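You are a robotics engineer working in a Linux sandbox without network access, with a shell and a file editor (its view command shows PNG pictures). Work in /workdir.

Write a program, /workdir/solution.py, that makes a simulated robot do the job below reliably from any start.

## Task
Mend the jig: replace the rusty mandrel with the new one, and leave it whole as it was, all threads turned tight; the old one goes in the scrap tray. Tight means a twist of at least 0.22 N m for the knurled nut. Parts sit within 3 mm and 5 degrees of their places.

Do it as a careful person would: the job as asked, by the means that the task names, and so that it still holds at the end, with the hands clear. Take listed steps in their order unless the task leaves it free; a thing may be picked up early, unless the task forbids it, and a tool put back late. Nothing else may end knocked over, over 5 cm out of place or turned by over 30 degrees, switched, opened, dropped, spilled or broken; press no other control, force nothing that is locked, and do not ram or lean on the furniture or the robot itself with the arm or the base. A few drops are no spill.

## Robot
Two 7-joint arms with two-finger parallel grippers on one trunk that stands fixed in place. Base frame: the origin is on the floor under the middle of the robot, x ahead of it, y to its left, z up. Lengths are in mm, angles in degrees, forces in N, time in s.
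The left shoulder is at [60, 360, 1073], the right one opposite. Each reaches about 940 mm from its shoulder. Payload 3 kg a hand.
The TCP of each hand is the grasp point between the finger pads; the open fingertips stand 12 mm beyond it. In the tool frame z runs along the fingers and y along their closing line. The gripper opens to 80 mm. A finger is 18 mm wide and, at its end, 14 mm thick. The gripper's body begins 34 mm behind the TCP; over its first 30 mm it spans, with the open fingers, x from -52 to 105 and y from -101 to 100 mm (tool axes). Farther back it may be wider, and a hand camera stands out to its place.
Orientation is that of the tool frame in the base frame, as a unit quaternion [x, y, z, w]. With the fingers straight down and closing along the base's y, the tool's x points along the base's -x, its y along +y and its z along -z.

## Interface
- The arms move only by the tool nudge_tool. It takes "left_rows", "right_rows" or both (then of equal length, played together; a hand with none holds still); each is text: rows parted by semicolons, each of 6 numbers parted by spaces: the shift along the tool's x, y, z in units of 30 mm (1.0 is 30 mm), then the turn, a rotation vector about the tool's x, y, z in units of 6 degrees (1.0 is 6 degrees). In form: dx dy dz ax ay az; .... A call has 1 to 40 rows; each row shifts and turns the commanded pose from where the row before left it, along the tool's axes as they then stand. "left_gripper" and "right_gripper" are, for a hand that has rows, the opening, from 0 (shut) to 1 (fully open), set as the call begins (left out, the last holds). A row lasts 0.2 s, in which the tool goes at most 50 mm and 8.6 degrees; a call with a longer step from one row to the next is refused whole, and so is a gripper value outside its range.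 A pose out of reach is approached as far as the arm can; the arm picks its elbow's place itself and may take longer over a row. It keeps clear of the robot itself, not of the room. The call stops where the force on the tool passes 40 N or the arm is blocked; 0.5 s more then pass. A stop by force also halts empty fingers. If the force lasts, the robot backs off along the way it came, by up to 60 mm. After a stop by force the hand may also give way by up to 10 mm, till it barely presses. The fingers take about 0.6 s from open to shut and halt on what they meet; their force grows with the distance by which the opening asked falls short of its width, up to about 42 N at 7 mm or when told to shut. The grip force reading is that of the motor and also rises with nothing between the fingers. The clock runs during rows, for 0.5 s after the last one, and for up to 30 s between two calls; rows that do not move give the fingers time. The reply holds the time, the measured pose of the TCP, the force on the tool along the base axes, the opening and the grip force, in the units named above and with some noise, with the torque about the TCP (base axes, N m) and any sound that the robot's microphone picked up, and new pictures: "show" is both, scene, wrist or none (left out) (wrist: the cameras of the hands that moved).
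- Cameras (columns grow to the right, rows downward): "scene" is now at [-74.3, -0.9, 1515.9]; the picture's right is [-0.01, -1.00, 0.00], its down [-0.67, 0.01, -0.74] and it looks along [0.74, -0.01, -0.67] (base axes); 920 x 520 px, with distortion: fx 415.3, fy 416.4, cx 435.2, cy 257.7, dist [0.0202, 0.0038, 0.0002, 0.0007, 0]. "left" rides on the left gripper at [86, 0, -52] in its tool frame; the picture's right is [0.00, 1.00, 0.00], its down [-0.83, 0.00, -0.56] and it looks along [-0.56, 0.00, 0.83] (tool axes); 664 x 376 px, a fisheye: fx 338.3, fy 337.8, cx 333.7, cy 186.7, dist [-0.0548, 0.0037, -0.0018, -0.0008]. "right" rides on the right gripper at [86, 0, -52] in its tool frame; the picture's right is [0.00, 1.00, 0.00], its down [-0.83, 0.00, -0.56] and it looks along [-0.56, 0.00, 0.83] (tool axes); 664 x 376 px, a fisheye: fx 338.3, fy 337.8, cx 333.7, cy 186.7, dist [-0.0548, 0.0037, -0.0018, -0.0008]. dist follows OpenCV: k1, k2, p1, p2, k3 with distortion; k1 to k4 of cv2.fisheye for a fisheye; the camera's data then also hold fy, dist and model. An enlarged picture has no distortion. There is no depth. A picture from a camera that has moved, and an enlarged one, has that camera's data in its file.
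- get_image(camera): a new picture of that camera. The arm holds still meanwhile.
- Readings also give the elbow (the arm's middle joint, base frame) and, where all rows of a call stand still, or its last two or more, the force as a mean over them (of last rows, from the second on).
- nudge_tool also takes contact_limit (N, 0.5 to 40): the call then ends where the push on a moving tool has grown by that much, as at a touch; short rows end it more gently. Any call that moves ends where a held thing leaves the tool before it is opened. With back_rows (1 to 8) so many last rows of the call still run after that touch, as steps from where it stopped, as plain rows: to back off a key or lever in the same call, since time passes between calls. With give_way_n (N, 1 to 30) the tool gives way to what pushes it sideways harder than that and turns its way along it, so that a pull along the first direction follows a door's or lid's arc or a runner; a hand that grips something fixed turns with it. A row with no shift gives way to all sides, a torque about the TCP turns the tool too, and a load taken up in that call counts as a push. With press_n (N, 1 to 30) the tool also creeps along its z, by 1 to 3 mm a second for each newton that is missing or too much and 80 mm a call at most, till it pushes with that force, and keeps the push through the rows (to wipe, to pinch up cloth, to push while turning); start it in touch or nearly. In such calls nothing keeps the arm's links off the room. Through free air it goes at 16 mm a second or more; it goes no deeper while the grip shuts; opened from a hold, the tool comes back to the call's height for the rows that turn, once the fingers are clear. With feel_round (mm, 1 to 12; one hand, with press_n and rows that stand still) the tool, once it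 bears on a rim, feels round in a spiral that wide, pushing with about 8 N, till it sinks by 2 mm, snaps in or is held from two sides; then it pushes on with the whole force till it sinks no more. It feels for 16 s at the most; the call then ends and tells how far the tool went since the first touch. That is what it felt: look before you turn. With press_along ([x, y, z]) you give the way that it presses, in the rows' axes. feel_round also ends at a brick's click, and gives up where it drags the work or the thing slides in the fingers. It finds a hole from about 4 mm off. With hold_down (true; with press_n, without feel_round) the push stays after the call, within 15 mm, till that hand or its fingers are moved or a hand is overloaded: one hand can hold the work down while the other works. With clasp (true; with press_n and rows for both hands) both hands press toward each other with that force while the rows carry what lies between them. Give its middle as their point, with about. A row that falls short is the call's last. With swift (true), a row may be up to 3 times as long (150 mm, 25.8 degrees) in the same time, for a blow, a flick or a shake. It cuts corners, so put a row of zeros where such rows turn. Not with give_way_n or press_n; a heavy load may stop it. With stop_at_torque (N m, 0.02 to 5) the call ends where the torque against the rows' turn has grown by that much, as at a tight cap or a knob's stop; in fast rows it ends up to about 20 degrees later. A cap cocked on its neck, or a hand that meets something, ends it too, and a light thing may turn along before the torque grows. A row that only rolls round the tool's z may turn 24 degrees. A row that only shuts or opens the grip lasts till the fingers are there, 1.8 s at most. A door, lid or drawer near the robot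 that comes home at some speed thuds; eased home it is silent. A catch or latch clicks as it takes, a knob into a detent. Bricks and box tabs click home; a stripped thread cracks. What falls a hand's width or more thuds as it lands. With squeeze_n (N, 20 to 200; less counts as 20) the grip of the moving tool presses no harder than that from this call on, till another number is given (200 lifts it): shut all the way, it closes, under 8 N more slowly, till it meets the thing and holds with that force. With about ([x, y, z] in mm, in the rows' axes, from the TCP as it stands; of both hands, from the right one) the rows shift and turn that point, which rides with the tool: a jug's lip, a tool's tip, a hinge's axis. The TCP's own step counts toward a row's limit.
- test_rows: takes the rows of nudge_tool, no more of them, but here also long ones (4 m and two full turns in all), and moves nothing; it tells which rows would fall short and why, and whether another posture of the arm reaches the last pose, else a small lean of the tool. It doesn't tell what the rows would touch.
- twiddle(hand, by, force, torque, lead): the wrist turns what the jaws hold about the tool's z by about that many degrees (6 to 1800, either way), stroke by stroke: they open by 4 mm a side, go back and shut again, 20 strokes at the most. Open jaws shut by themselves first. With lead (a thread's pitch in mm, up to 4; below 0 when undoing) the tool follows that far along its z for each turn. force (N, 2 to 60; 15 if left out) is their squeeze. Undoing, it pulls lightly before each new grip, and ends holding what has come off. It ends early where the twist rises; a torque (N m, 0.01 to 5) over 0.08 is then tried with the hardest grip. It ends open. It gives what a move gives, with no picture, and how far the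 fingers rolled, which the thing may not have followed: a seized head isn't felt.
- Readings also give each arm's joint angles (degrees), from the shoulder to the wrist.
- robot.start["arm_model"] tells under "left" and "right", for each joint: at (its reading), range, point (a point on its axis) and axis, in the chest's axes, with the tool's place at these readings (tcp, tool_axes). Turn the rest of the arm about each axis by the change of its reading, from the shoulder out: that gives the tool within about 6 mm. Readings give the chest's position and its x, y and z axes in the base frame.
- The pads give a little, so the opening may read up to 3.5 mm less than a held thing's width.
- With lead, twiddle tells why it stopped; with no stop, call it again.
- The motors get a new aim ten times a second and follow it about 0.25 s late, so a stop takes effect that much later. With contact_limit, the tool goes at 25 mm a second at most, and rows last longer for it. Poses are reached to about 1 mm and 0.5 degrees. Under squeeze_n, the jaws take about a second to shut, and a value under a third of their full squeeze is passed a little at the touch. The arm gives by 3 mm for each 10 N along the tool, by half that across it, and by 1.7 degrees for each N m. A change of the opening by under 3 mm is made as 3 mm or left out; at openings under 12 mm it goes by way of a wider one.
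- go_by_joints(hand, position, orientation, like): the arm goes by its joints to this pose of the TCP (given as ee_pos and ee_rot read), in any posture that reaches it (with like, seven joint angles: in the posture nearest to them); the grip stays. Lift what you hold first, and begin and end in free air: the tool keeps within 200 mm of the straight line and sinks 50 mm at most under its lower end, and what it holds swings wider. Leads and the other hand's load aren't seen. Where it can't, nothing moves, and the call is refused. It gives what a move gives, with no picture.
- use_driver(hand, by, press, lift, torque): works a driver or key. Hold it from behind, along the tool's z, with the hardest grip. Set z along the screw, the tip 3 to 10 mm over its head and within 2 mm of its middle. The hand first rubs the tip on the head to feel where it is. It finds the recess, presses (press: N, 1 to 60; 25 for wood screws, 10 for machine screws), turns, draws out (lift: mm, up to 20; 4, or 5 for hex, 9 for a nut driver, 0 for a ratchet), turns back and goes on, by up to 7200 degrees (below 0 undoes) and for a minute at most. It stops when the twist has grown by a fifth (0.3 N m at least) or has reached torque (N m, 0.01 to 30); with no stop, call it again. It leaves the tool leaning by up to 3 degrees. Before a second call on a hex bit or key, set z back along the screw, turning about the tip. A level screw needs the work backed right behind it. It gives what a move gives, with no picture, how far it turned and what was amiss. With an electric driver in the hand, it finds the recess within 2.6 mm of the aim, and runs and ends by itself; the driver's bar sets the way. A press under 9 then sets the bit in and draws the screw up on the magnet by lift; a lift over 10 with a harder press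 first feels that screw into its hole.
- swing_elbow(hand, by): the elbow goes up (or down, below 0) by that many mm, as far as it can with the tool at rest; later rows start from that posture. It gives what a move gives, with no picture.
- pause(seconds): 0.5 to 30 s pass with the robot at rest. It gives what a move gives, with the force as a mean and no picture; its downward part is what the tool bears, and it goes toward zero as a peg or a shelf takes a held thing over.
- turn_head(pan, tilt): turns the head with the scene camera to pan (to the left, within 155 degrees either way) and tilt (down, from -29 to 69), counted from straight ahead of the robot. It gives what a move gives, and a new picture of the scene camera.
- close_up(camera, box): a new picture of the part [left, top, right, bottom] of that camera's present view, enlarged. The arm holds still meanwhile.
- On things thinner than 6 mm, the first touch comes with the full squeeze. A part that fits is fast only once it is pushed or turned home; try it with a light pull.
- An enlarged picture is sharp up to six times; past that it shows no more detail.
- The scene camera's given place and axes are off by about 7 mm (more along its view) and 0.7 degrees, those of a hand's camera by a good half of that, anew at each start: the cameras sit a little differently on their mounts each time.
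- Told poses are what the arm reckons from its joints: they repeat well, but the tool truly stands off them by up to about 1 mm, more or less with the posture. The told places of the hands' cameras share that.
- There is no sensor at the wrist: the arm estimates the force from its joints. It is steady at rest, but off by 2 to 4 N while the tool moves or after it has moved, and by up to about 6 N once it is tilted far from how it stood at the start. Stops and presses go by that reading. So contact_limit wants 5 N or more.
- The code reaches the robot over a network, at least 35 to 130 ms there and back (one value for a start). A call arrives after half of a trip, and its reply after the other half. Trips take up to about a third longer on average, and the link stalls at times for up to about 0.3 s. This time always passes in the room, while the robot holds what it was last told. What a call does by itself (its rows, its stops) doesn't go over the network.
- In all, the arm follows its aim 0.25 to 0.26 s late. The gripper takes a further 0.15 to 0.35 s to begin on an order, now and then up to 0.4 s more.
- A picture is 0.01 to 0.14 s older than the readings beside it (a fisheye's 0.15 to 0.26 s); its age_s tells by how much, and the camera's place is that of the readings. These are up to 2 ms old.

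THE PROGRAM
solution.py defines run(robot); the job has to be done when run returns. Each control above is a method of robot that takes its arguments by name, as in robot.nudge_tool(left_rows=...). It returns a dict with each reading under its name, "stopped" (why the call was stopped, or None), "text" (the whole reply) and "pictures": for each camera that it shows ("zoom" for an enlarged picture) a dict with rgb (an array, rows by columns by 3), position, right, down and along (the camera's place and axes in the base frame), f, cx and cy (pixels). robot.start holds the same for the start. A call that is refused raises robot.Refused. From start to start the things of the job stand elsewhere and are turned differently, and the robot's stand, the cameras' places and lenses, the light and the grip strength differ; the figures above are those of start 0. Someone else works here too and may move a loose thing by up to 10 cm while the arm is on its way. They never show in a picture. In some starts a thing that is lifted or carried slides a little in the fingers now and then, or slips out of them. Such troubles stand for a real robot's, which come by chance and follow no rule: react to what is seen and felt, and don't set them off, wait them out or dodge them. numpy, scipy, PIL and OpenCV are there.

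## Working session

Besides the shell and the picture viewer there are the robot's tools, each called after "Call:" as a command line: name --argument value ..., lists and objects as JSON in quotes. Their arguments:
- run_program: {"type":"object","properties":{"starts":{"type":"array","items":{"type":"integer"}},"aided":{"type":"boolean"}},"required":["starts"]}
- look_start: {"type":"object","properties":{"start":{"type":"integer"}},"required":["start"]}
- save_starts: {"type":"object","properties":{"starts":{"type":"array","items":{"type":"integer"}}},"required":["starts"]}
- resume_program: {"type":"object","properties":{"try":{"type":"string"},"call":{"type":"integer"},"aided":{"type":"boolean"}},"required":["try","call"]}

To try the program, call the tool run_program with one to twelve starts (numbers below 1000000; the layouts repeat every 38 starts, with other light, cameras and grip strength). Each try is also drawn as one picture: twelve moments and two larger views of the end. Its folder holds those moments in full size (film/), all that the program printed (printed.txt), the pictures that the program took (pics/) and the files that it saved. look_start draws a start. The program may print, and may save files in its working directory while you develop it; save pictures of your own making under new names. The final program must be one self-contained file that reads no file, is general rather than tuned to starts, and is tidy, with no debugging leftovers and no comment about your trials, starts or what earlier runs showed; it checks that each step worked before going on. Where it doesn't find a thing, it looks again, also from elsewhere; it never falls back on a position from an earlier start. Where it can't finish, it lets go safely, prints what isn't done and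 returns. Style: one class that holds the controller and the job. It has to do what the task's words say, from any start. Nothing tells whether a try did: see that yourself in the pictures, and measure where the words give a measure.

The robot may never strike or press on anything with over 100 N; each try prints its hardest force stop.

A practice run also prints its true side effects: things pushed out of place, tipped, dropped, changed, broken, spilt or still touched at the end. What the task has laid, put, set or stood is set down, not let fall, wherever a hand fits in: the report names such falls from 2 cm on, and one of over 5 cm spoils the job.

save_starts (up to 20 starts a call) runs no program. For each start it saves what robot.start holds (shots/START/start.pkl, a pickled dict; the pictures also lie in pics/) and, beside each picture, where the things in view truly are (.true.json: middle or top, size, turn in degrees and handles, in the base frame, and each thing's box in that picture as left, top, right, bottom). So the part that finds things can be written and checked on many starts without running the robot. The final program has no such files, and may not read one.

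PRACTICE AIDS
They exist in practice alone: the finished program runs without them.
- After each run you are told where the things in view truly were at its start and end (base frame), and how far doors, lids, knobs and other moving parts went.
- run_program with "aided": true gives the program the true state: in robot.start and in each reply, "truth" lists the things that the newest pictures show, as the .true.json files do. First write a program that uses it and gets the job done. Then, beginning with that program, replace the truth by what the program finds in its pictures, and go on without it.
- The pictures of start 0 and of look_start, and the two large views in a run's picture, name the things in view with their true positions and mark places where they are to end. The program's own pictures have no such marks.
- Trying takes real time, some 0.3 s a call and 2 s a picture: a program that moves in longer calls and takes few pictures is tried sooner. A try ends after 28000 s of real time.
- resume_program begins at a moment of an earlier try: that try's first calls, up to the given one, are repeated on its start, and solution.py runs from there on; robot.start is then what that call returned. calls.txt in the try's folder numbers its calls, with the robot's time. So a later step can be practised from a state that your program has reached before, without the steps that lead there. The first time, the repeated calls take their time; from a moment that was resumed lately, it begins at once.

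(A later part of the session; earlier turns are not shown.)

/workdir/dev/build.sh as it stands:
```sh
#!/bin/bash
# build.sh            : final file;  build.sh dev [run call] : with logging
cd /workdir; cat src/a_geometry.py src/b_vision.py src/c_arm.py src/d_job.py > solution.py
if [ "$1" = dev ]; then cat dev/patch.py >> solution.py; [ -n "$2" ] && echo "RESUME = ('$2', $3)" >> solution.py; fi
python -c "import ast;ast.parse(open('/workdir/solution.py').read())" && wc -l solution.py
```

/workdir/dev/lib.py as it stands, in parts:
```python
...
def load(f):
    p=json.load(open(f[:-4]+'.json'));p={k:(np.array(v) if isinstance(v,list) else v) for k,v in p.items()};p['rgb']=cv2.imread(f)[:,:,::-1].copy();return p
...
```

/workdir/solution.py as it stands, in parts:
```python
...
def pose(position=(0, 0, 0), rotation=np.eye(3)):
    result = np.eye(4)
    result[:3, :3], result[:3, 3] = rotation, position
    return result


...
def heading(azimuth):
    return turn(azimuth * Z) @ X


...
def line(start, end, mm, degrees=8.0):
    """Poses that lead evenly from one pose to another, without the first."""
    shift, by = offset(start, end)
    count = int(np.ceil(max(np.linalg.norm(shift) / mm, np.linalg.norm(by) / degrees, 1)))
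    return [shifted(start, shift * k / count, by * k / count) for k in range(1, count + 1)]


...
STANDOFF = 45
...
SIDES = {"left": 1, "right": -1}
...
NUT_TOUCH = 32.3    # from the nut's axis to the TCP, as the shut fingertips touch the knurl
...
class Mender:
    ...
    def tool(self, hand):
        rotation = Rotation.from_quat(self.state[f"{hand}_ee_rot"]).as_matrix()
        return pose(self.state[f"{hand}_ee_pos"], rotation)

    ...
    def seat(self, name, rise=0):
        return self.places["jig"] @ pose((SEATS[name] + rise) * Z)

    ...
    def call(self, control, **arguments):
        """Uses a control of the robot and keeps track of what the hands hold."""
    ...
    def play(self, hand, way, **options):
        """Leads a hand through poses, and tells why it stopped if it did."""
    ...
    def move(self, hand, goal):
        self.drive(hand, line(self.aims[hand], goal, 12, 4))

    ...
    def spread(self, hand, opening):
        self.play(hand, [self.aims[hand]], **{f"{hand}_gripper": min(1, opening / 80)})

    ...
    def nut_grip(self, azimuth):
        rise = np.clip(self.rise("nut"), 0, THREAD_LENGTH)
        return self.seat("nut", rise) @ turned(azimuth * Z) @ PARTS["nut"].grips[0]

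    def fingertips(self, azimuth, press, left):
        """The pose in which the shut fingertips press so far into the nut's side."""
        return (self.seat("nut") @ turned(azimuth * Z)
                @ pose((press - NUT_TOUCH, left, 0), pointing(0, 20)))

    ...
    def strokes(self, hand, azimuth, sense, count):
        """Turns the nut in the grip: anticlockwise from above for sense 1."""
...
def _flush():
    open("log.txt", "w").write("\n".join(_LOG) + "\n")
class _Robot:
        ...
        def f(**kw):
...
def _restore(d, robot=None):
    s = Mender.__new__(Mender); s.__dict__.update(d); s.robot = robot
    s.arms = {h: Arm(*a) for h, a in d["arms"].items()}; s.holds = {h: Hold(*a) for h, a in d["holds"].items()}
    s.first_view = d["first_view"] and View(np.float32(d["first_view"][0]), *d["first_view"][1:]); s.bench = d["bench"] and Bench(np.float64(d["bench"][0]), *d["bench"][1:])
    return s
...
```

```bash
cd /workdir; for s in "2 172 251" "4 205 290"; do set -- $s; echo "--- $1"; awk -v a=$2 -v b=$3 '$1>=a && $1<=b' runs/026_start$1/log.txt | grep -v "locate jig" | sed -e 's/ q \[[^]]*\]//' -e 's/nudge //' -e "s/{'left_gripper': /g/" -e 's/  */ /g' | grep -v "g0.54}" | cut -c1-190; done
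```

```text
--- 2
172 332.2 l 1 -> [696.8 -39.7 764.5] w 0.0 F [ 3.3 0.5 -2. ]
173 333.0 l 40 -> [696.7 -39.3 764.2] w 0.0 F [ 3.7 -0.3 -2.9]
174 341.6 l 1 -> [697.1 -39.3 763.7] w 0.0 F [ 4.2 0.8 -2. ]
175 342.4 l 40 -> [696.4 -39.2 763.3] w 0.0 F [ 4.3 1.7 -2.2]
176 351.0 l 1 -> [696.6 -38.8 763.6] w 0.0 F [ 4.3 1.7 -2.2]
177 351.8 l 16 -> [696.7 -39.6 763.3] w 0.0 F [ 3.3 1.9 -2.1]
178 355.6 l 3 -> [687.4 -24.7 788.9] w 0.0 F [ 4.8 -1.3 -2.9]
181 359.4 locate nut OK [0.99] [733.8 -29.2 764.1] tilt 1.2 yaw -5.8 moved [5.4 0.1] sd [0.1 0.1 0.3 0.3 0.4 0.4] err [-1.2 0.8 0.1] true yaw 78.0 tilt 0
181 359.4 gauge 0.4
183 361.4 l 16 {'contact_limit': 8} -> [729.2 -28.3 768.6] w 43.3 F [ 4.2 0.9 -1.3]
184 365.2 l 4 -> [729.3 -30. 769.1] w 43.3 F [ 5.1 1.2 -1.2]
185 366.6 l 1 g0.0} -> [729. -31.2 769.1] w 35.3 F [ 4. -2.4 -1.2]
186 368.3 l 8 -> [729. -29.5 769. ] w 35.3 F [ 5.2 -3.4 -1.1]
188 372.0 l 4 -> [729.1 -29.1 769. ] w 43.3 F [ 4.7 0.1 -1.8]
189 373.4 l 1 g0.0} -> [728.5 -31.4 768.8] w 35.7 F [ 4.4 -3.2 -1.7]
190 375.1 l 8 -> [728.4 -29.4 768.9] w 35.7 F [ 2.8 -1.6 -1.8]
192 378.4 l 4 -> [728.7 -29.6 768.2] w 42.6 F [ 4.8 1.2 -1.8]
193 379.9 l 1 g0.0} -> [727.9 -31.4 769.2] w 34.6 F [ 4.4 -3.5 -1.9]
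194 381.6 l 8 -> [727.9 -29.5 769.3] w 34.6 F [ 3.2 -2.9 -1.5]
196 385.4 l 1 -> [727.9 -29.5 769.3] w 42.6 F [ 4.4 0.8 -1.5]
197 386.2 l 4 -> [686.6 -22.8 783.5] w 42.6 F [ 4.1 0.6 -2.3]
198 387.6 l 1 g0.0} -> [686.8 -22.6 784.7] w 0.0 F [ 3.6 -0.8 -1.4]
199 389.0 l 2 -> [697. -31.9 764.8] w 0.0 F [ 4.2 1.6 -1.5]
201 391.1 l 8 -> [702.9 -33.8 763.1] w 0.0 F [-7.4 3.1 0.3]
202 393.3 l 4 -> [703. -34.6 762.9] w 0.0 F [-14.2 5.3 2.2]
203 394.7 l 4 -> [703. -34.5 762.9] w 0.0 F [-14.8 1. 1.8]
204 396.1 l 4 -> [702.9 -33.6 763.1] w 0.0 F [-17.5 -2.2 1.8]
205 397.5 l 4 -> [702.9 -31.3 762.7] w 0.0 F [-19.1 -4.6 1.4]
206 398.9 l 4 -> [703.9 -24.9 762.4] w 0.0 F [-21.5 2.5 1.6]
207 400.3 l 4 -> [704. -23.7 762.3] w 0.0 F [-20. -1.2 1. ]
208 401.7 l 4 -> [704.7 -20.4 762.2] w 0.0 F [-21.1 0.2 1.9]
209 403.1 l 4 -> [706.1 -17. 761.9] w 0.0 F [-17.9 0. -0.1]
210 404.5 l 4 -> [707. -13.8 762. ] w 0.0 F [-17.4 1.2 0.4]
211 405.9 l 4 -> [707.7 -12.1 761.8] w 0.0 F [-18.2 -1. -0.3]
212 407.3 l 4 -> [700. -9.7 765. ] w 0.0 F [ 4.9 1.2 -1. ]
213 409.2 l 3 -> [686.7 -22.7 783.7] w 0.0 F [ 3.6 0.1 -1.6]
213 410.4 resists False
214 410.4 l 1 g0.0} -> [686.9 -22.7 783.7] w 0.0 F [ 3.6 0.2 -1.7]
215 411.2 l 3 -> [695.8 -37.6 764.1] w 0.0 F [ 3.7 -0.2 -1. ]
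216 412.4 l 40 -> [696.5 -38. 764.8] w 0.0 F [ 4.4 1.6 -0.6]
217 421.0 l 1 -> [696.4 -38. 764.8] w 0.0 F [ 4. 1.6 -0.3]
218 421.9 l 8 -> [695.9 -38. 764. ] w 0.0 F [ 3.1 0.3 -1.9]
219 424.1 l 3 -> [686.6 -23.1 784.2] w 0.0 F [ 3.7 -0.6 -1.6]
222 427.8 locate nut OK [0.99] [733.9 -29.3 763.4] tilt 1.4 yaw -5.8 moved [0.7 0.1] sd [0.1 0.1 0.3 0.3 0.4 0.4] err [-1.1 0.7 -0.6] true yaw -61.0 tilt 0
222 427.8 gauge -0.3
224 429.7 l 16 {'contact_limit': 8} -> [728.5 -27.3 768.4] w 42.6 F [2.8 0.9 0.5]
225 433.5 l 4 -> [728.2 -29.2 768.2] w 42.6 F [ 3.6 0.5 -2.8]
226 434.9 l 1 g0.0} -> [728.5 -31.4 769.6] w 35.7 F [ 6.8 -5.4 -1.3]
227 436.6 l 8 -> [729.7 -29.5 769.5] w 34.6 F [ 7.6 -5.1 -1.3]
229 440.8 l 4 -> [728.8 -27.9 768.6] w 42.6 F [ 4.1 0.6 -2. ]
230 442.1 l 1 g0.0} -> [729. -31.2 769.1] w 35.7 F [ 7.5 -6.9 -0.4]
231 443.8 l 8 -> [728.2 -29.4 769.1] w 34.6 F [ 5.9 -6.6 -2.5]
233 447.6 l 4 -> [728.4 -27.9 768.9] w 42.6 F [ 4.6 -1.4 -1. ]
234 449.1 l 1 g0.0} -> [728.6 -31.3 769.8] w 35.7 F [ 6.7 -5.7 -1.3]
235 450.8 l 8 -> [728.8 -29.6 769.7] w 34.6 F [ 6.3 -7.7 -0.9]
237 454.9 l 1 -> [728.8 -29.6 769.7] w 42.6 F [ 4.1 -1.1 -0.9]
238 455.7 l 4 -> [686.8 -21.2 784. ] w 42.6 F [ 5.4 0.3 -0.2]
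239 457.1 l 1 -> [687.4 -25.5 783.3] w 42.6 F [ 3.7 0.5 -3.1]
240 457.9 l 1 g0.0} -> [687.4 -25.3 783.3] w 0.0 F [ 3.7 0.4 -3. ]
241 459.8 l 2 -> [696.7 -33.9 763.6] w 0.0 F [ 5.4 0.6 -0.9]
243 461.9 l 8 -> [702.9 -35. 763.6] w 0.0 F [-10. 6.2 1.8]
244 464.1 l 4 -> [703.1 -35.1 763.5] w 0.0 F [-14.9 7.8 3.3]
245 465.5 l 4 -> [703.1 -35. 763.5] w 0.0 F [-15.2 3. 2.9]
246 466.9 l 4 -> [703. -34.9 763.5] w 0.0 F [-15.2 -2.2 2.2]
247 468.3 l 4 -> [703. -34.8 763.6] w 0.0 F [-17.7 -6.6 2.2]
248 469.7 l 4 -> [703. -34.6 763.5] w 0.0 F [-18. -11.2 1.6]
249 471.1 l 4 -> [702.9 -33.6 763.6] w 0.0 F [-18.5 -14.7 1.4]
250 472.5 l 5 -> [695.6 -33.8 766.5] w 0.0 F [ 6.6 1.9 -1.4]
251 474.1 l 2 -> [686.7 -24.9 782.8] w 0.0 F [ 2.7 1.2 -2. ]
251 475.1 resists True
251 475.1 ===== ['old']('lay', 'tray_places') real 693
251 475.1 plan_pick old (62, 'left', [0], 'z[ 0 13 -99] x[ 2 -99 -13]', array([ 68, 54, -42, 112, 47, 38, 88])) 0.9s
--- 4
205 367.6 l 3 -> [694.7 -91.4 764.1] w 0.0 F [ 1.2 -0.6 -1.7]
206 368.8 l 40 -> [695.1 -91.3 763.9] w 0.0 F [ 1.1 0. -1.3]
207 377.4 l 1 -> [695.1 -91.1 763.9] w 0.0 F [ 1. 0. -1.1]
208 378.2 l 40 -> [694.2 -91.5 763.6] w 0.0 F [-0.2 -1.7 -1. ]
209 387.0 l 1 -> [694.2 -91.5 763.9] w 0.0 F [-0.1 -1.7 -0.9]
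210 387.8 l 40 -> [694.6 -91.4 763.3] w 0.0 F [2.5 0.2 0. ]
211 396.4 l 1 -> [694.7 -91.2 763.6] w 0.0 F [ 2.5 -0.1 0. ]
212 397.2 l 40 -> [694.1 -91.2 764. ] w 0.0 F [ 1.1 -2.9 -0.8]
213 405.9 l 1 -> [694.3 -91. 764.2] w 0.0 F [ 1. -3. -0.8]
214 406.7 l 16 -> [694.7 -91.2 764.3] w 0.0 F [ 1.8 -1.1 -0.4]
215 410.5 l 3 -> [685.7 -76.3 788.8] w 0.0 F [ 1.1 -0.8 -3.4]
218 414.2 locate nut OK [1.0] [734.7 -83. 766.4] tilt 0.8 yaw -8.2 moved [3.8 0.1] sd [0.2 0.1 0.3 0.3 0.4 0.4] err [-0.3 -3. 0.4] true yaw -101.0 tilt 0
218 414.2 gauge 1.9
220 416.3 l 16 {'contact_limit': 8} -> [727.9 -82.7 770.4] w 42.5 F [ 1.6 -1.1 0.8]
221 420.1 l 4 -> [728.2 -83. 769.9] w 42.5 F [-1.5 -1.7 -0.3]
222 421.5 l 1 g0.0} -> [728.7 -81.3 770.1] w 35.5 F [-2.3 0.9 0.8]
223 423.3 l 8 -> [728.9 -80. 769.9] w 35.5 F [ 0.7 3. -1.3]
225 427.1 l 4 -> [728.2 -82.3 769.1] w 43.4 F [-0.4 -2.1 -0.8]
226 428.5 l 1 g0.0} -> [728.7 -81.2 770.8] w 35.3 F [-1.6 2.5 1.1]
227 430.2 l 8 -> [728.7 -79.7 770.9] w 35.3 F [-0.1 -1. 0. ]
229 433.6 l 4 -> [728.2 -82.2 770.1] w 43.2 F [ 0.9 -1.4 -0.3]
230 435.1 l 1 g0.0} -> [728.3 -81.5 770.5] w 35.0 F [-1.8 -0.3 -0.3]
231 436.8 l 8 -> [728.4 -79.7 770.4] w 35.0 F [ 5.2 1.7 -1.1]
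233 441.0 l 1 -> [728.4 -79.7 770.4] w 43.2 F [ 2.4 -1.4 -1.6]
234 441.8 l 4 -> [686. -74.9 785.4] w 43.2 F [ 0.9 -1.5 -0.2]
235 443.2 l 1 g0.0} -> [686.2 -74.7 785.3] w 0.0 F [ 0.3 -1.7 -0.3]
236 444.6 l 3 -> [696.1 -84. 764.4] w 0.0 F [ 0.6 -0.1 0.2]
238 447.0 l 8 -> [702. -85.7 763.9] w 0.0 F [-10.8 3.7 2.9]
239 449.2 l 4 -> [702.3 -86.2 763.6] w 0.0 F [-14.5 4.6 3.1]
240 450.6 l 4 -> [702.4 -86.2 763.6] w 0.0 F [-19.4 1.7 2.7]
241 452.0 l 4 -> [702.5 -85.7 763.6] w 0.0 F [-19.2 -2.7 2. ]
242 453.4 l 4 -> [702.5 -85.4 763.5] w 0.0 F [-22.8 -4.8 4.1]
243 454.8 l 4 -> [702.8 -84.2 763.5] w 0.0 F [-22.2 -10.2 1.5]
244 456.2 l 4 -> [703. -77.7 763.3] w 0.0 F [-29.6 -0.5 3.9]
245 457.6 l 4 -> [703.6 -74.3 763.2] w 0.0 F [-26.3 -1.1 3.8]
246 459.0 l 4 -> [704.7 -69.7 762.9] w 0.0 F [-23.7 0.1 3.9]
247 460.4 l 4 -> [705.7 -66.3 762.7] w 0.0 F [-22.4 1. 4.1]
248 461.8 l 4 -> [707.6 -63.3 762.5] w 0.0 F [-24. 2.5 3.5]
249 463.2 l 5 -> [698.8 -61. 764.6] w 0.0 F [ 1. -1.4 0.5]
250 464.8 l 3 -> [685.9 -74.9 785.8] w 0.0 F [ 0.8 -1.9 -1.7]
250 466.0 resists False
251 466.0 l 1 g0.0} -> [686. -74.9 785.7] w 0.0 F [ 0.7 -1.9 -1.9]
252 466.8 l 3 -> [695.2 -89.8 764.1] w 0.0 F [ 0. -0.3 0.4]
253 468.1 l 40 -> [694.5 -91.1 763.9] w 0.0 F [ 0.9 -1.6 -0.5]
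254 476.7 l 1 -> [694.8 -90.7 764.2] w 0.0 F [ 1. -1.7 -0.5]
255 477.5 l 40 -> [694.6 -90.6 764.2] w 0.0 F [-0.5 -0.7 -0.8]
256 486.1 l 1 -> [694.9 -90.6 764.7] w 0.0 F [-0.4 -0.7 -0.8]
257 486.9 l 8 -> [694.9 -90.1 764.7] w 0.0 F [ 1.4 -2.1 -0.6]
258 489.1 l 3 -> [686.2 -74.9 785.5] w 0.0 F [ 1.3 -2.5 -3.2]
261 492.6 locate nut OK [1.0] [734.4 -82.8 764.3] tilt 0.9 yaw -8.3 moved [2.2 0.1] sd [0.2 0.1 0.3 0.3 0.4 0.4] err [-0.6 -2.8 0.3] true yaw 89.0 tilt 0
261 492.6 gauge -0.3
263 494.3 l 16 {'contact_limit': 8} -> [727.8 -80.2 768.5] w 42.5 F [-1. -1.2 -1.9]
264 498.1 l 4 -> [727.5 -81.3 768.6] w 42.5 F [ 0.4 -1.8 -0.5]
265 499.7 l 1 g0.0} -> [727.1 -81.4 768.8] w 35.3 F [-1. 1.7 -0.5]
266 501.4 l 8 -> [727.3 -79.5 769. ] w 34.6 F [ 0.9 -0.6 0.3]
268 504.8 l 4 -> [727.4 -81.6 768.4] w 42.7 F [ 0.1 -3.4 -0.7]
269 506.2 l 1 g0.0} -> [727.3 -81.5 768.4] w 35.5 F [-0.1 -2.5 -0.8]
270 508.0 l 8 -> [727.1 -79.6 768.5] w 34.6 F [-0.5 0.3 -1.3]
272 513.4 l 4 -> [727.7 -81.2 768.4] w 42.7 F [-0.3 -1.7 -0.7]
273 514.9 l 1 g0.0} -> [727.6 -81.6 768.8] w 35.5 F [-0.3 -1.7 -0.8]
274 516.6 l 8 -> [725.4 -79.3 768.7] w 34.6 F [-2.7 -1.7 -0.8]
276 520.8 l 1 -> [725.4 -79.3 768.7] w 42.7 F [ 1.5 -2. -1.2]
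277 521.6 l 4 -> [685.2 -73.2 783.7] w 42.7 F [-0.2 -1.9 -1.2]
278 523.1 l 1 -> [687.6 -77.2 784.5] w 42.7 F [-1.7 -0.5 -1.7]
279 524.0 l 1 g0.0} -> [687.6 -77.1 784.4] w 0.0 F [-1.7 -0.5 -1.7]
280 525.1 l 2 -> [697.2 -85.8 764.9] w 0.0 F [ 0.1 -1.9 -1.6]
282 527.2 l 8 -> [702.5 -86.8 765.4] w 0.0 F [-15.8 4.5 3. ]
283 529.4 l 4 -> [702.6 -86.8 765.4] w 0.0 F [-18.2 5.5 3.6]
284 530.8 l 4 -> [702.7 -86.8 765.4] w 0.0 F [-20.8 1.3 3.8]
285 532.2 l 4 -> [702.7 -86.7 765.4] w 0.0 F [-21.4 -1.9 3.4]
286 533.6 l 4 -> [702.7 -86.6 765.4] w 0.0 F [-23.5 -6.6 3.2]
287 535.0 l 4 -> [702.7 -86.5 765.4] w 0.0 F [-23.4 -11.9 2.6]
288 536.5 l 4 -> [702.6 -86.3 765.4] w 0.0 F [-23.2 -17.4 1.8]
289 537.9 l 5 -> [695.9 -86.1 768.2] w 0.0 F [ 0.3 -2.4 -1.8]
290 539.5 l 2 -> [687.5 -76.5 783.9] w 0.0 F [ 0.9 -2.6 -1.1]
290 540.5 resists True
290 540.5 ===== ['old']('lay', 'tray_places') real 756
290 540.5 plan_pick old (49, 'left', [3], 'z[ 1 -1 -100] x[-51 86 -1]', array([ -2, 48, 26, 108, -37, 32, -12])) 0.8s
```

```bash
cd /workdir; sed -n '154,158p;179,183p' runs/026_start2/calls.txt | cut -c1-150; wc -l runs/026_start2/calls.txt; ls runs/026_start2/s*.pkl; awk '$1>=126 && $1<=134' runs/026_start0/log.txt | cut -c1-200; echo; awk '$1>=74 && $1<=98' runs/026_start16/log.txt | cut -c1-200
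```

```text
154 297.4 s nudge_tool
155 298.5 s pause
156 298.6 s close_up
157 300.2 s test_rows
158 302.4 s nudge_tool
179 358.3 s nudge_tool
180 359.4 s pause
181 359.5 s close_up
182 361.4 s nudge_tool
183 365.2 s nudge_tool
282 runs/026_start2/calls.txt
runs/026_start2/s000.pkl
runs/026_start2/s015.pkl
runs/026_start2/s043.pkl
runs/026_start2/s088.pkl
runs/026_start2/s114.pkl
runs/026_start2/s140.pkl
runs/026_start2/s156.pkl
runs/026_start2/s251.pkl
runs/026_start2/s272.pkl
runs/026_start2/s278.pkl
126  241.3    nudge r 17 {'contact_limit': 6} -> [784.7 -29.7 820. ] w 7.9 F [ 4.6  1.6 -4.8] q [ 42  68 -10  63 -78  65 -52] stopped in row 17 (right hand): the force on the tool changed by as much a
127  245.6    nudge r 1 {'right_gripper': 0.24} -> [784.7 -29.7 819.9] w 18.9 F [ 4.8  1.8 -5.1] q [ 42  68 -10  63 -78  65 -52]
128  246.8    nudge r 6  -> [773.5 -20.1 824.3] w 18.9 F [ 2.9  0.4 -5.6] q [ 43  67  -9  65 -78  66 -52]
130  249.2 locate jig OK [0.86] [785.2 -30.6 721.1] tilt 0.3 yaw -0.1 moved [0.6 0.2] sd [0.1 0.1 0.2 0.1 0.1 0.1] 
130  249.2 locate new OK [0.94] [785.8 -30.6 810.3] tilt 0.2 yaw -40.1 moved [1.2 0.1] sd [0.3 0.2 0.6 0.2 0.2 0.5] err [ 0.8 -0.6  0.3] true yaw -52.0 tilt 0
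130  249.2 ===== put_nut_on real 408
132  249.2    nudge r 27  -> [ 642.4 -399.5 1011.9] w 18.9 F [-0.5  1.8 -0.9] q [  5  10  -9 115   2  55  -5]
132  256.2 TROUBLE the right hand did not get to its goal (it fell short)
132  256.2 ===== recover real 419
133  258.9 ===== put_nut_on real 422

 74  148.4 locate jig OK [0.79] [733.2 -32.5 719.6] tilt 0.3 yaw -0.1 moved [0.3 0.1] sd [0.1 0.1 0.1 0.1 0.1 0.1] 
 74  148.4 locate nut OK [0.99] [733.7 -32.4 769.3] tilt 0.4 yaw -8.1 moved [5.8 0. ] sd [0.1 0.1 0.2 0.3 0.4 0.4] err [-1.3 -2.4 -0.7] true yaw 118.0 tilt 0
 74  148.4 gauge 5.7
 75  148.4    nudge l 15 {'contact_limit': 8} -> [729.4 -32.  772.8] w 43.2 F [-0.9  2.2 -0.1] q [  33   57    0   86 -140   38  -24]
 76  153.0    nudge l 1 {'left_gripper': 0.0} -> [730.5 -30.2 773. ] w 34.9 F [-1.4  5.8 -0.3] q [  33   57    0   86 -140   38  -24]
 77  154.7    nudge l 5 {'contact_limit': 10} -> [732. -31. 782.] w 34.9 F [-0.3  1.8 -3.2] q [  33   56    0   86 -139   37  -25]
 78  157.3 plan_held nut (27, 18, array([736.2, 329.6, 769.8]), 'z[ 81  47 -34] x[30 17 94]', array([  18,   47,   -8,  108, -128,   48,  -17])) 0.3s
 80  157.3    nudge l 40  -> [737.9 329.5 770.2] w 34.9 F [ 0.4  1.1 -1.3] q [  20   48  -12  107 -127   46  -16]
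 80  166.4 ===== ['old']('lay',) real 233
 80  166.4 plan_pick old (75, 'right', [0], 'z[ 86 -50  -9] x[  8  -4 100]', array([  42,   59,   -3,   84, -102,   72,  -36])) 1.4s
 82  166.4    nudge r 5  -> [ 619.8 -380.2 1020. ] w 79.9 F [-0.2 -0.6 -0.4] q [ -1   5  -1 120   0  55  -2]
 83  169.6    go_by r 1  -> [ 618.2 -225.7 1019.5] w 79.9 F [ 1.6 -1.3 -0.3] q [ 24  13   2 113 -45  72 -26]
 84  171.4    go_by r 1  -> [ 598.4   21.4 1019.5] w 79.9 F [1.5 1.7 2.5] q [ 52  27   0 109 -92  81 -45]
 85  173.3 TROUBLE the right arm can't reach its goal
 85  173.3 ===== recover real 249
 86  175.9 ===== ['old']('lay',) real 253
 86  175.9 plan_pick old (76, 'right', [0], 'z[ 86 -50  -9] x[  8  -4 100]', array([  42,   59,   -4,   84, -101,   72,  -36])) 1.5s
 88  175.9    nudge r 5  -> [ 597.9   21.5 1019.4] w 79.9 F [1.  2.1 2.5] q [ 52  27   0 109 -92  81 -44]
 89  179.0    go_by r 1  -> [ 597.9   21.5 1019.3] w 79.9 F [1.  2.1 2.6] q [ 52  27   0 109 -92  81 -44]
 90  179.8 TROUBLE the right arm can't reach its goal
 90  179.8 ===== recover real 261
 91  182.4 ===== ['old']('lay',) real 264
 91  182.4 plan_pick old (78, 'right', [0], 'z[ 82 -57  -9] x[  7  -5 100]', array([ 42,  61,  -3,  80, -96,  75, -38])) 1.4s
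 93  182.4    nudge r 7  -> [621.4  48.2 944.1] w 79.9 F [2.2 2.9 0.6] q [ 52  42   0  95 -89  85 -43]
 94  186.0    nudge r 1 {'right_gripper': 0.57} -> [621.5  48.1 944.2] w 46.1 F [2.2 2.9 0.6] q [ 52  42   0  95 -89  85 -43]
 96  188.2 calibrate right 0.97 [ 0.2 -2.1 -2.3] [ 0.1 -0.  -0.1]
 98  189.5 locate jig OK [0.7] [734.7 -31.8 720.1] tilt 0.2 yaw -0.1 moved [1.8 0.1] sd [0.2 0.2 0.3 0.1 0.1 0.1] 
 98  189.5 locate old OK [0.93] [735.5 -32.2 809.6] tilt 0.2 yaw -35.1 moved [1.  0.1] sd [0.4 0.3 0.6 0.1 0.2 0.6] err [ 0.5 -1.2 -0.4] true yaw -91.0 tilt 0
 98  189.5 plan_pick old (86, 'right', [0], 'z[ 94 -34  -9] x[  8  -3 100]', array([  42,   56,   -6,   90, -112,   65,  -29])) 1.1s
```

```bash
cd /workdir; awk '($1>=41 && $1<=131) || $1>=188' runs/026_start3/log.txt | grep -v "locate jig" | sed -e 's/nudge //' -e "s/{'left_gripper': /g/" -e 's/  */ /g' | grep -v "g0.54}" | cut -c1-170 | head -120
```

```text
 41 77.9 locate rest OK [1.0] [ 834.2 -371.8 726.2] tilt 0.2 yaw 164.8 moved [1.7 0.3] sd [0.1 0.2 0.1 0.1 0.2 0.1] err [-0.8 -1.8 0.2] true yaw -105.0 tilt 0
 41 77.9 ===== take_nut_off real 121
 43 77.9 r 21 -> [ 618.2 -378.3 1018.9] w 50.7 F [-1.5 2.1 1.1] q [ -2 5 0 120 0 54 -2]
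 44 83.5 l 5 -> [ 619.6 380.2 1019.6] w 46.0 F [-0.3 1.1 0.6] q [ 1 5 -3 120 0 55 -2]
 45 85.2 go_by l 1 -> [ 670.9 245.1 1029.8] w 46.0 F [1.1 1.5 0.5] q [ 14 9 3 121 -64 45 -20]
 46 87.5 go_by l 1 -> [ 608.8 -7.3 1020.2] w 46.0 F [-0.3 0.1 0.2] q [ 31 13 5 121 -126 34 -39]
 48 89.8 l 9 -> [621.2 -14.9 850.7] w 46.0 F [-0.6 -0.7 0.1] q [ 35 34 4 115 -139 46 -23]
 50 93.5 locate nut OK [0.98] [733.5 -31.3 763.4] tilt 0.1 yaw -8.0 moved [1. 0.2] sd [0.2 0.1 0.4 0.3 0.3 0.6] err [-1.5 -1.3 -0.6] true yaw -90.0 tilt 0
 53 95.8 l 7 -> [686.4 -24.3 784.7] w 43.0 F [-0.5 -1.2 0.2] q [ 32 50 3 98 -141 44 -23]
 55 99.1 locate nut OK [1.0] [732.4 -31.5 763.6] tilt 0.1 yaw -8.0 moved [0.8 0.1] sd [0.1 0.1 0.2 0.3 0.3 0.6] err [-2.6 -1.5 -0.4] true yaw -90.0 tilt 0
 56 99.1 l 1 -> [685. -25.6 784.6] w 43.0 F [ 0.5 -1. 0.2] q [ 33 50 3 98 -141 44 -23]
 56 100.7 face_nut ('left', np.int64(-8))
 58 101.6 l 16 {'contact_limit': 8} -> [726.3 -30.7 767.9] w 43.0 F [ 0.3 0.6 -0.5] q [ 31 57 3 87 -141 40 -25]
 59 105.4 l 1 -> [726.2 -30.7 768. ] w 43.0 F [ 0.3 0.5 -0.4] q [ 31 57 3 87 -141 40 -25]
 60 106.2 l 1 g0.0} -> [726.8 -29.3 768.2] w 35.2 F [-0.2 3.2 0.2] q [ 31 57 3 87 -141 40 -25]
 61 108.0 l 8 -> [726.8 -31.5 768.2] w 35.2 F [-1.7 2.7 1.1] q [ 33 60 5 84 -119 50 -37]
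 63 111.9 l 4 -> [726.6 -31.2 767.9] w 43.2 F [-0.2 -1.4 0.2] q [ 32 57 2 86 -140 40 -25]
 64 113.4 l 4 -> [684.7 -24.9 783.7] w 43.2 F [-1.1 -0.5 1. ] q [ 34 50 2 98 -141 44 -22]
 65 114.8 l 1 g0.0} -> [684.7 -25.2 783.5] w 0.0 F [-1.2 -0.9 1.1] q [ 34 50 2 98 -141 44 -22]
 66 116.7 l 3 -> [697.7 -12.4 763.3] w 0.0 F [-0.8 0.9 1.1] q [ 32 53 2 95 -144 44 -20]
 67 118.0 l 40 -> [697.1 -12.8 763.5] w 0.0 F [-1.2 -1.8 -0.1] q [ 33 53 0 95 -143 43 -20]
 68 126.6 l 1 -> [697.3 -12.8 763.6] w 0.0 F [-1.3 -1.8 0. ] q [ 33 53 0 95 -143 43 -20]
 69 127.5 l 40 -> [697.3 -12.7 763.6] w 0.0 F [0.2 0.3 0.3] q [ 33 53 1 95 -144 43 -20]
 70 136.1 l 1 -> [697.4 -12.7 763.7] w 0.0 F [0.2 0.4 0. ] q [ 33 53 1 95 -143 43 -20]
 71 136.9 l 40 -> [697.2 -13.1 763.5] w 0.0 F [ 0.1 -0.2 -0.3] q [ 34 53 0 95 -143 43 -20]
 72 145.5 l 1 -> [697.3 -13.2 763.6] w 0.0 F [ 0. -0.3 -0.3] q [ 34 53 0 95 -143 43 -20]
 73 146.4 l 40 -> [697.6 -12.8 763.4] w 0.0 F [-1.4 -0.9 0.2] q [ 34 53 0 95 -143 43 -20]
 74 155.0 l 1 -> [697.6 -12.7 763.4] w 0.0 F [-1.2 -1.2 -0.2] q [ 34 53 0 95 -143 43 -20]
 75 155.8 l 16 -> [697.7 -13.3 764. ] w 0.0 F [-0.1 -0.8 -0.1] q [ 34 53 0 95 -143 43 -20]
 76 159.7 l 3 -> [684.9 -25.4 782.7] w 0.0 F [-1.1 -2.5 -0.5] q [ 35 50 0 98 -141 43 -21]
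 79 163.5 locate nut OK [1.0] [732.6 -31.3 764.4] tilt 0.1 yaw -8.0 moved [1. 0.] sd [0.1 0.1 0.2 0.3 0.4 0.4] err [-2.4 -1.3 -0.6] true yaw 132.0 tilt 0
 79 163.5 gauge 0.7
 81 165.2 l 15 {'contact_limit': 8} -> [726.5 -30.7 768.1] w 42.7 F [-0.8 -1.5 0.4] q [ 33 57 0 86 -140 39 -24]
 82 168.8 l 1 -> [726.5 -30.8 768.3] w 42.7 F [-0.9 -1.6 0.2] q [ 33 57 0 86 -140 39 -24]
 83 169.6 l 1 g0.0} -> [727.2 -29.4 768.4] w 35.5 F [-0.5 1.7 0.2] q [ 33 57 0 86 -140 39 -24]
 84 171.4 l 8 -> [727. -31.6 768.4] w 35.5 F [2. 2.8 2.8] q [ 35 60 2 83 -117 49 -36]
 86 174.8 l 4 -> [727.1 -31.3 768.5] w 42.5 F [-0.1 -1.3 0.1] q [ 34 58 -1 86 -140 39 -24]
 87 176.3 l 4 -> [684.6 -25.4 783.5] w 42.5 F [-1. -0.2 0.2] q [ 36 50 -1 98 -140 43 -21]
 88 177.7 l 1 g0.0} -> [684.7 -25.6 783.3] w 0.0 F [-1.3 -0.4 0.6] q [ 36 50 -1 98 -141 43 -20]
 89 179.4 l 3 -> [697.5 -13.5 762.4] w 0.0 F [-0.5 -0.4 -0.7] q [ 35 54 -1 95 -143 43 -19]
 90 180.7 l 40 -> [698. -13. 762.6] w 0.0 F [-0.4 -0.8 1. ] q [ 34 54 -1 95 -143 43 -19]
 91 189.3 l 1 -> [697.8 -13.3 762.4] w 0.0 F [-0.3 -1.1 1.1] q [ 34 54 -1 95 -143 43 -19]
 92 190.1 l 40 -> [697.4 -13.2 763.2] w 0.0 F [-0.8 0.6 -0.7] q [ 35 54 -1 95 -143 43 -18]
 93 198.8 l 1 -> [697.5 -13.3 763. ] w 0.0 F [-0.6 0.7 -0.8] q [ 35 54 -1 95 -143 43 -19]
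 94 199.6 l 40 -> [703.6 -21.6 762.7] w 0.0 F [-2.2 0.1 -0.2] q [ 35 55 -1 92 -142 42 -20] stopped in row 13 (left hand): the force on the tool passed its limit at 40 N (
 95 202.7 l 1 -> [696.5 -20.8 766.6] w 0.0 F [-0.7 -1. -0.9] q [ 36 54 -1 94 -142 42 -19]
 96 203.6 l 1 -> [698.5 -13. 764.6] w 0.0 F [-0.1 -1.4 0.3] q [ 35 53 -2 95 -143 43 -18]
 97 204.4 l 40 -> [699.1 -12.8 764. ] w 0.0 F [-1.2 0. -0.1] q [ 36 54 -2 95 -143 42 -18]
 98 213.0 l 3 -> [685.8 -25. 783.8] w 0.0 F [ 0.3 -0.4 -0.6] q [ 37 50 -2 97 -140 42 -20]
101 217.1 locate nut OK [1.0] [732.6 -31.4 766.6] tilt 0.1 yaw -8.0 moved [2. 0.1] sd [0.1 0.1 0.2 0.3 0.4 0.4] err [-2.4 -1.4 -0.4] true yaw -99.0 tilt 0
101 217.1 gauge 2.7
103 218.9 l 15 {'contact_limit': 8} -> [727.9 -30.3 769.8] w 42.8 F [-1.6 -0.9 1.8] q [ 35 57 -2 86 -140 38 -23]
104 222.5 l 1 -> [728. -30.4 770.3] w 42.8 F [-1.4 -0.8 1.7] q [ 35 57 -2 86 -140 38 -23]
105 223.3 l 1 g0.0} -> [728. -29.5 770.2] w 34.6 F [-2.2 4.1 2.6] q [ 35 57 -2 86 -140 38 -23]
106 225.1 l 8 -> [727.9 -31.3 770.2] w 34.6 F [-0.6 2.9 0.4] q [ 37 59 0 83 -117 47 -35]
108 228.6 l 4 -> [727.6 -31.5 770. ] w 42.6 F [ 0. 0.8 -0.8] q [ 36 57 -3 86 -140 38 -22]
109 230.0 l 4 -> [686.2 -25.8 785.7] w 42.6 F [0.8 0.5 0.1] q [ 38 50 -3 97 -140 42 -20]
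110 231.4 l 1 g0.0} -> [686.3 -25.5 785.3] w 0.0 F [0.5 0.6 0. ] q [ 38 50 -3 97 -140 42 -20]
111 232.6 l 3 -> [699.3 -13.1 763.9] w 0.0 F [-2.1 -1.5 1.1] q [ 36 54 -3 94 -142 42 -18]
112 233.9 l 40 -> [699.2 -13.1 763.3] w 0.0 F [-0.7 -1.7 -0.3] q [ 37 54 -4 94 -142 42 -18]
113 242.5 l 1 -> [699.2 -13. 763.1] w 0.0 F [-0.7 -1.7 -0.2] q [ 37 54 -4 94 -142 42 -18]
114 243.3 l 40 -> [699.8 -12.9 763.7] w 0.0 F [-0.2 -1.3 1.9] q [ 37 54 -4 94 -142 41 -17]
115 252.0 l 1 -> [699.5 -13. 763.3] w 0.0 F [-0.2 -1.2 1.6] q [ 37 54 -4 94 -142 41 -18]
116 252.8 l 32 -> [698.9 -13.3 763.4] w 0.0 F [-1.7 -1.1 0.2] q [ 38 54 -4 94 -142 41 -17]
117 259.8 l 3 -> [686.3 -25.3 785.1] w 0.0 F [-1.3 0.3 1. ] q [ 39 50 -4 97 -140 41 -19]
120 263.4 locate nut OK [0.98] [733.2 -31.5 769.2] tilt 0.1 yaw -8.1 moved [2.8 0.1] sd [0.2 0.1 0.3 0.3 0.4 0.4] err [-1.8 -1.5 -0.8] true yaw 121.0 tilt 0
120 263.4 gauge 5.5
121 263.4 l 15 {'contact_limit': 8} -> [728.1 -31.3 773.9] w 43.4 F [-1.1 0.4 1.8] q [ 37 57 -4 86 -139 37 -22]
122 268.1 l 1 g0.0} -> [728.4 -29.9 773.7] w 35.2 F [0.4 2.5 1.5] q [ 37 57 -4 86 -139 37 -22]
123 269.8 l 6 {'contact_limit': 10} -> [729. -31.3 784.1] w 35.2 F [-2.1 -0.1 -1. ] q [ 37 56 -4 86 -138 36 -23]
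124 272.7 plan_held nut (26, 19, array([637.6, 329.6, 768.3]), 'z[ 81 47 -34] x[30 17 94]', array([ 25, 39, -11, 126, -130, 55, -7])) 0.3s
126 272.7 l 40 -> [682.5 150. 812.5] w 25.2 F [0.9 0.5 0. ] q [ 34 39 -10 116 -132 47 -16] stopped in row 27 (left hand): the held thing left the tool; the commanded pose
126 279.1 TROUBLE the knurled nut slipped out of the fingers
126 279.1 ===== recover real 352
127 279.1 l 1 g0.45} -> [682.5 150.1 812.6] w 36.0 F [0.7 0.4 0.5] q [ 34 39 -10 115 -132 47 -16]
128 280.3 l 6 -> [641.2 142.2 827.7] w 36.0 F [ 0.1 -0.3 0.4] q [ 37 33 -9 123 -130 50 -16]
129 284.8 ===== find_lost real 357
131 285.9 locate nut FAIL [0.0] [688.0, 116.0, 728.0]
131 285.9 locate nut OK [1.0] [685.7 114. 728.4] tilt 130.4 yaw -121.3 moved [ 88.2 131.8] sd [0.9 0.2 2.4 4.4 4. 3.5] err [-2.3 -2. 0.4] true yaw 102.0 tilt 0
131 285.9 ===== ['old']('lay',) real 365
131 285.9 plan_pick old (79, 'left', [0], 'z[100 0 -8] x[ 8 0 100]', array([ 43, 55, -7, 90, -132, 56, -21])) 3.8s
188 385.1 l 1 g0.24} -> [731.6 -30. 818.4] w 19.3 F [0.6 0.9 0.6] q [ 50 56 -17 91 -136 50 -12]
189 386.3 l 6 -> [687. -26.5 821.6] w 19.3 F [-0.8 -0.2 -0.2] q [ 54 51 -16 101 -135 55 -10]
191 389.3 locate new OK [0.88] [732.4 -31.7 809.8] tilt 0.5 yaw -4.9 moved [0.5 0.2] sd [0.5 0. 0.4 0.1 0.4 0.5] err [-2.6 -1.7 -0.2] true yaw -90.0 tilt 0
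191 389.3 ===== put_nut_on real 510
191 389.3 plan_pick nut None 0.0s
191 389.3 plan_pick nut None 0.0s
191 389.3 TROUBLE no hand can take the knurled nut
191 389.3 ===== recover real 510
192 389.3 l 1 g0.38} -> [687.1 -26.6 821.7] w 30.3 F [-0.8 -0.5 0. ] q [ 54 51 -16 101 -135 55 -10]
193 391.2 l 6 -> [641.8 -22.5 826.3] w 30.3 F [-1. 0.3 -0.9] q [ 57 46 -16 110 -134 59 -8]
194 395.6 ===== put_nut_on real 514
194 395.6 plan_pick nut None 0.0s
194 395.6 plan_pick nut None 0.0s
194 395.6 TROUBLE no hand can take the knurled nut
194 395.6 Traceback (most recent call last):
 File "solution.py", line 1621, in act
 try: action()
 ~~~~~~^^
 File "solution.py", line 1408, in put_nut_on
 hand, seat = self.present("nut", (130, 25))
 ~~~~~~~~~~~~^^^^^^^^^^^^^^^^^^
 File "solution.py", line 1263, in present
 hand, goals = self.fetch(name, lambda: self.seats(name)), self.seats(name)
 ~~~~~~~~~~^^^^^^^^^^^^^^^^^^^^^^^^^^^^^^^^
 File "solution.py", line 1227, in fetch
 raise Trouble(f"no hand can take the {NAMES[name]}")
<run_path>.Trouble: no hand can take the knurled nut
During handling of the above exception, another exception occurred:
Traceback (most recent call last):
 File "solution.py", line 1634, in run
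 _M.append(m); m.mend(); _log("END real %d" % (_time.time() - _t0))
 ~~~~~~^^
 File "solution.py", line 1503, in mend
 if not self.attempt(action):
 ~~~~~~~~~~~~^^^^^^^^
 File "solution.py", line 1626, in _att
 try: return _attempt(s, act)
 ~~~~~~~~^^^^^^^^
 File "solution.py", line 1467, in attempt
```

```bash
cd /workdir; cat > dev/exp_head.py <<'EOF'

def _resume(robot, run, n):
    m = _restore(_pk.load(open(f"/workdir/runs/{run}/s{n:03d}.pkl", "rb")), _Robot(robot)); _M.append(m)
    m.state.update({k: v for k, v in robot.start.items() if k != "pictures"}); m.aims = {h: m.tool(h) for h in SIDES}
    return m
EOF
cat > dev/exp1.py <<'EOF'

def run(robot):
    m = _resume(robot, "026_start2", 156); hand, az = "left", -6
    m.places["jig"] = pose((733.8, -29.2, 719.7))
    def yaw():
        r = robot.get_image(camera="left")
        return [(t["yaw"]) for t in r["truth"] if t["name"] == "knurled nut"]
    def show(tag):
        c = m.seat("nut")[:3, 3]; p = m.tool(hand)[:3, 3] - c; a = m.aims[hand][:3, 3] - c; f = free - m.state["left_contact_force"]
        h, l = heading(az), heading(az + 90)
        print(f"{tag} aim {a@h+NUT_TOUCH:.1f} {a@l:.1f} at {p@h+NUT_TOUCH:.1f} {p@l:.1f} {p[2]:.1f} push {f@h:.1f} drag {f@l:.1f} yaw {yaw()}")
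    def go(press, left):
        g = m.fingertips(az, press, left); s = m.play(hand, line(m.aims[hand], g, 2) + [g] * 2)
        if s: print(s[:60])
    m.spread(hand, 0); m.move(hand, m.fingertips(az, -4, -14)); m.call("pause", seconds=0.5)
    free = np.array(m.state["left_contact_force"])
    for sweep, (press, lefts) in enumerate([(5, range(-14, 17, 2)), (5, range(14, -17, -2))]):
        go(-4, lefts[0]); show("free")
        for left in lefts: go(press, left); show("")
        go(-4, left)
    _flush()
EOF
dev/build.sh dev; cat dev/exp_head.py dev/exp1.py >> solution.py
```

```text
1638 solution.py
```

Call:
resume_program --try "026_start2" --call 181 --aided true

```text
start 2: the program ran to its end; ended at 417 s after 73 calls; force stops 1, the hardest at 40 N; side effects: none; picture: runs/027_start2/film.png
truly, at the start (base frame, mm): new mandrel middle [655.0, -162.0, 798.0], turned -95.0 degrees; paper rest middle [735.0, -30.0, 782.0], turned -90.0 degrees; knurled nut middle [735.0, -30.0, 764.0], turned -90.0 degrees; rusty mandrel middle [735.0, -30.0, 810.0], turned -90.0 degrees; scrap tray top [767.0, 250.0, 724.0], turned -88.0 degrees; mandrel holder middle [685.0, -165.0, 735.0], turned -95.0 degrees; scrap tray middle [767.0, 250.0, 735.0], turned -88.0 degrees
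truly, at the end (base frame, mm): new mandrel middle [735.0, -31.0, 810.0], turned -96.0 degrees; paper rest middle [725.0, -323.0, 726.0], turned -89.0 degrees; knurled nut middle [735.0, -30.0, 765.0], turned 93.0 degrees; rusty mandrel middle [592.0, 140.0, 726.0], turned 179.0 degrees; scrap tray top [767.0, 250.0, 724.0], turned -88.0 degrees; mandrel holder middle [685.0, -165.0, 735.0], turned -95.0 degrees; scrap tray middle [767.0, 250.0, 735.0], turned -88.0 degrees; leaflet middle [1020.0, -62.0, 853.0], turned -85.0 degrees
free aim -4.0 -14.0 at -4.5 -13.6 -0.1 push -0.0 drag 0.1 yaw [78.0]
 aim 5.0 -14.0 at 1.9 -13.5 0.2 push 5.7 drag 1.9 yaw [79.0]
 aim 5.0 -12.0 at 1.9 -13.5 0.2 push 5.6 drag 3.4 yaw [79.0]
 aim 5.0 -10.0 at 1.7 -12.3 0.0 push 4.7 drag 3.4 yaw [75.0]
 aim 5.0 -8.0 at 1.9 -9.5 -0.1 push 5.4 drag 4.3 yaw [65.0]
 aim 5.0 -6.0 at 2.1 -7.1 0.1 push 5.7 drag 3.2 yaw [57.0]
 aim 5.0 -4.0 at 1.9 -5.4 -0.3 push 5.4 drag 4.1 yaw [55.0]
 aim 5.0 -2.0 at 1.8 -2.8 -0.9 push 5.9 drag 1.7 yaw [54.0]
 aim 5.0 -0.0 at 1.8 -1.7 -0.5 push 5.3 drag 3.0 yaw [54.0]
 aim 5.0 2.0 at 1.6 0.2 -0.3 push 4.9 drag 4.3 yaw [52.0]
 aim 5.0 4.0 at 1.7 2.3 -0.2 push 6.2 drag 4.2 yaw [46.0]
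 aim 5.0 6.0 at 1.7 3.0 -0.5 push 7.9 drag 2.9 yaw [44.0]
 aim 5.0 8.0 at 1.8 5.3 -0.5 push 7.9 drag 2.8 yaw [36.0]
 aim 5.0 10.0 at 2.2 8.7 -0.6 push 5.7 drag 2.2 yaw [25.0]
 aim 5.0 12.0 at 2.3 9.9 -0.5 push 4.8 drag 2.5 yaw [21.0]
 aim 5.0 14.0 at 2.2 12.0 -0.4 push 5.1 drag 3.2 yaw [15.0]
 aim 5.0 16.0 at 2.3 14.5 -0.6 push 5.1 drag 1.3 yaw [7.0]
free aim -4.0 14.0 at -4.0 14.2 0.0 push -0.3 drag -0.8 yaw [7.0]
 aim 5.0 14.0 at 2.5 14.1 0.1 push 5.6 drag -0.3 yaw [7.0]
 aim 5.0 12.0 at 2.5 12.8 0.2 push 5.2 drag -1.9 yaw [11.0]
 aim 5.0 10.0 at 2.6 10.8 0.0 push 5.2 drag -2.7 yaw [18.0]
 aim 5.0 8.0 at 2.4 9.0 0.2 push 7.1 drag -3.3 yaw [23.0]
 aim 5.0 6.0 at 2.0 7.0 0.2 push 6.5 drag -4.5 yaw [29.0]
 aim 5.0 4.0 at 2.0 5.1 0.2 push 7.7 drag -3.9 yaw [36.0]
 aim 5.0 2.0 at 1.8 2.3 0.3 push 7.1 drag -1.3 yaw [45.0]
 aim 5.0 -0.0 at 2.0 0.5 0.3 push 6.9 drag -2.1 yaw [51.0]
 aim 5.0 -2.0 at 1.9 -1.2 0.1 push 7.6 drag -2.4 yaw [55.0]
 aim 5.0 -4.0 at 2.2 -2.4 -0.7 push 7.5 drag -3.2 yaw [56.0]
 aim 5.0 -6.0 at 1.9 -4.4 -0.4 push 8.9 drag -3.5 yaw [62.0]
 aim 5.0 -8.0 at 1.7 -6.8 -0.6 push 8.1 drag -2.5 yaw [70.0]
 aim 5.0 -10.0 at 2.2 -9.2 -0.4 push 6.3 drag -3.0 yaw [78.0]
 aim 5.0 -12.0 at 2.2 -11.6 -0.4 push 6.0 drag -2.0 yaw [85.0]
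 aim 5.0 -14.0 at 2.7 -12.6 -0.5 push 5.7 drag -3.8 yaw [89.0]
 aim 5.0 -16.0 at 2.5 -14.2 -0.9 push 5.4 drag -3.7 yaw [93.0]
```

```bash
cd /workdir; python - <<'EOF'
s=open('dev/exp1.py').read()
a=s.index("    for sweep")
s=s[:a]+'''    def sweep(press, lefts, stop=99):
        go(-4, lefts[0]); show("free")
        for left in lefts:
            go(press, left); show("")
            f = free - m.state["left_contact_force"]
            if abs(f @ heading(az + 90)) > stop: break
            press += np.clip((25 - f @ heading(az)) / 4, -3, 3)
        m.play(hand, line(m.aims[hand], m.tool(hand) @ pose(-8 * Z), 5))
    print("loose"); sweep(10, range(-8, 19, 2)); sweep(10, range(12, -13, -2))
    for k in range(3):
        cycle = [m.fingertips(az, p, -l) for p, l in ((5, 14), (5, 14), (5, 7), (5, -4), (5, -14), (-2, -14), (-2, 0), (-2, 14))]
        m.move(hand, cycle[-1]); print(m.play(hand, cycle)); print("rolled", yaw())
    print("tighten"); sweep(10, range(4, 28, 2), 22)
    m.move(hand, m.nut_grip(az) @ pose(-STANDOFF * Z)); m.places["nut"] = m.seat("nut")
    for k in range(3):
        m.strokes(hand, az, -1, 1); print("stroke", yaw())
    m.spread(hand, 0); m.move(hand, m.fingertips(az, -4, 0))
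    print("loosen"); sweep(10, range(-2, -24, -2), 24)
    _flush()
'''
open('dev/exp2.py','w').write(s)
EOF
dev/build.sh dev; cat dev/exp_head.py dev/exp2.py >> solution.py
```

```text
1638 solution.py
```

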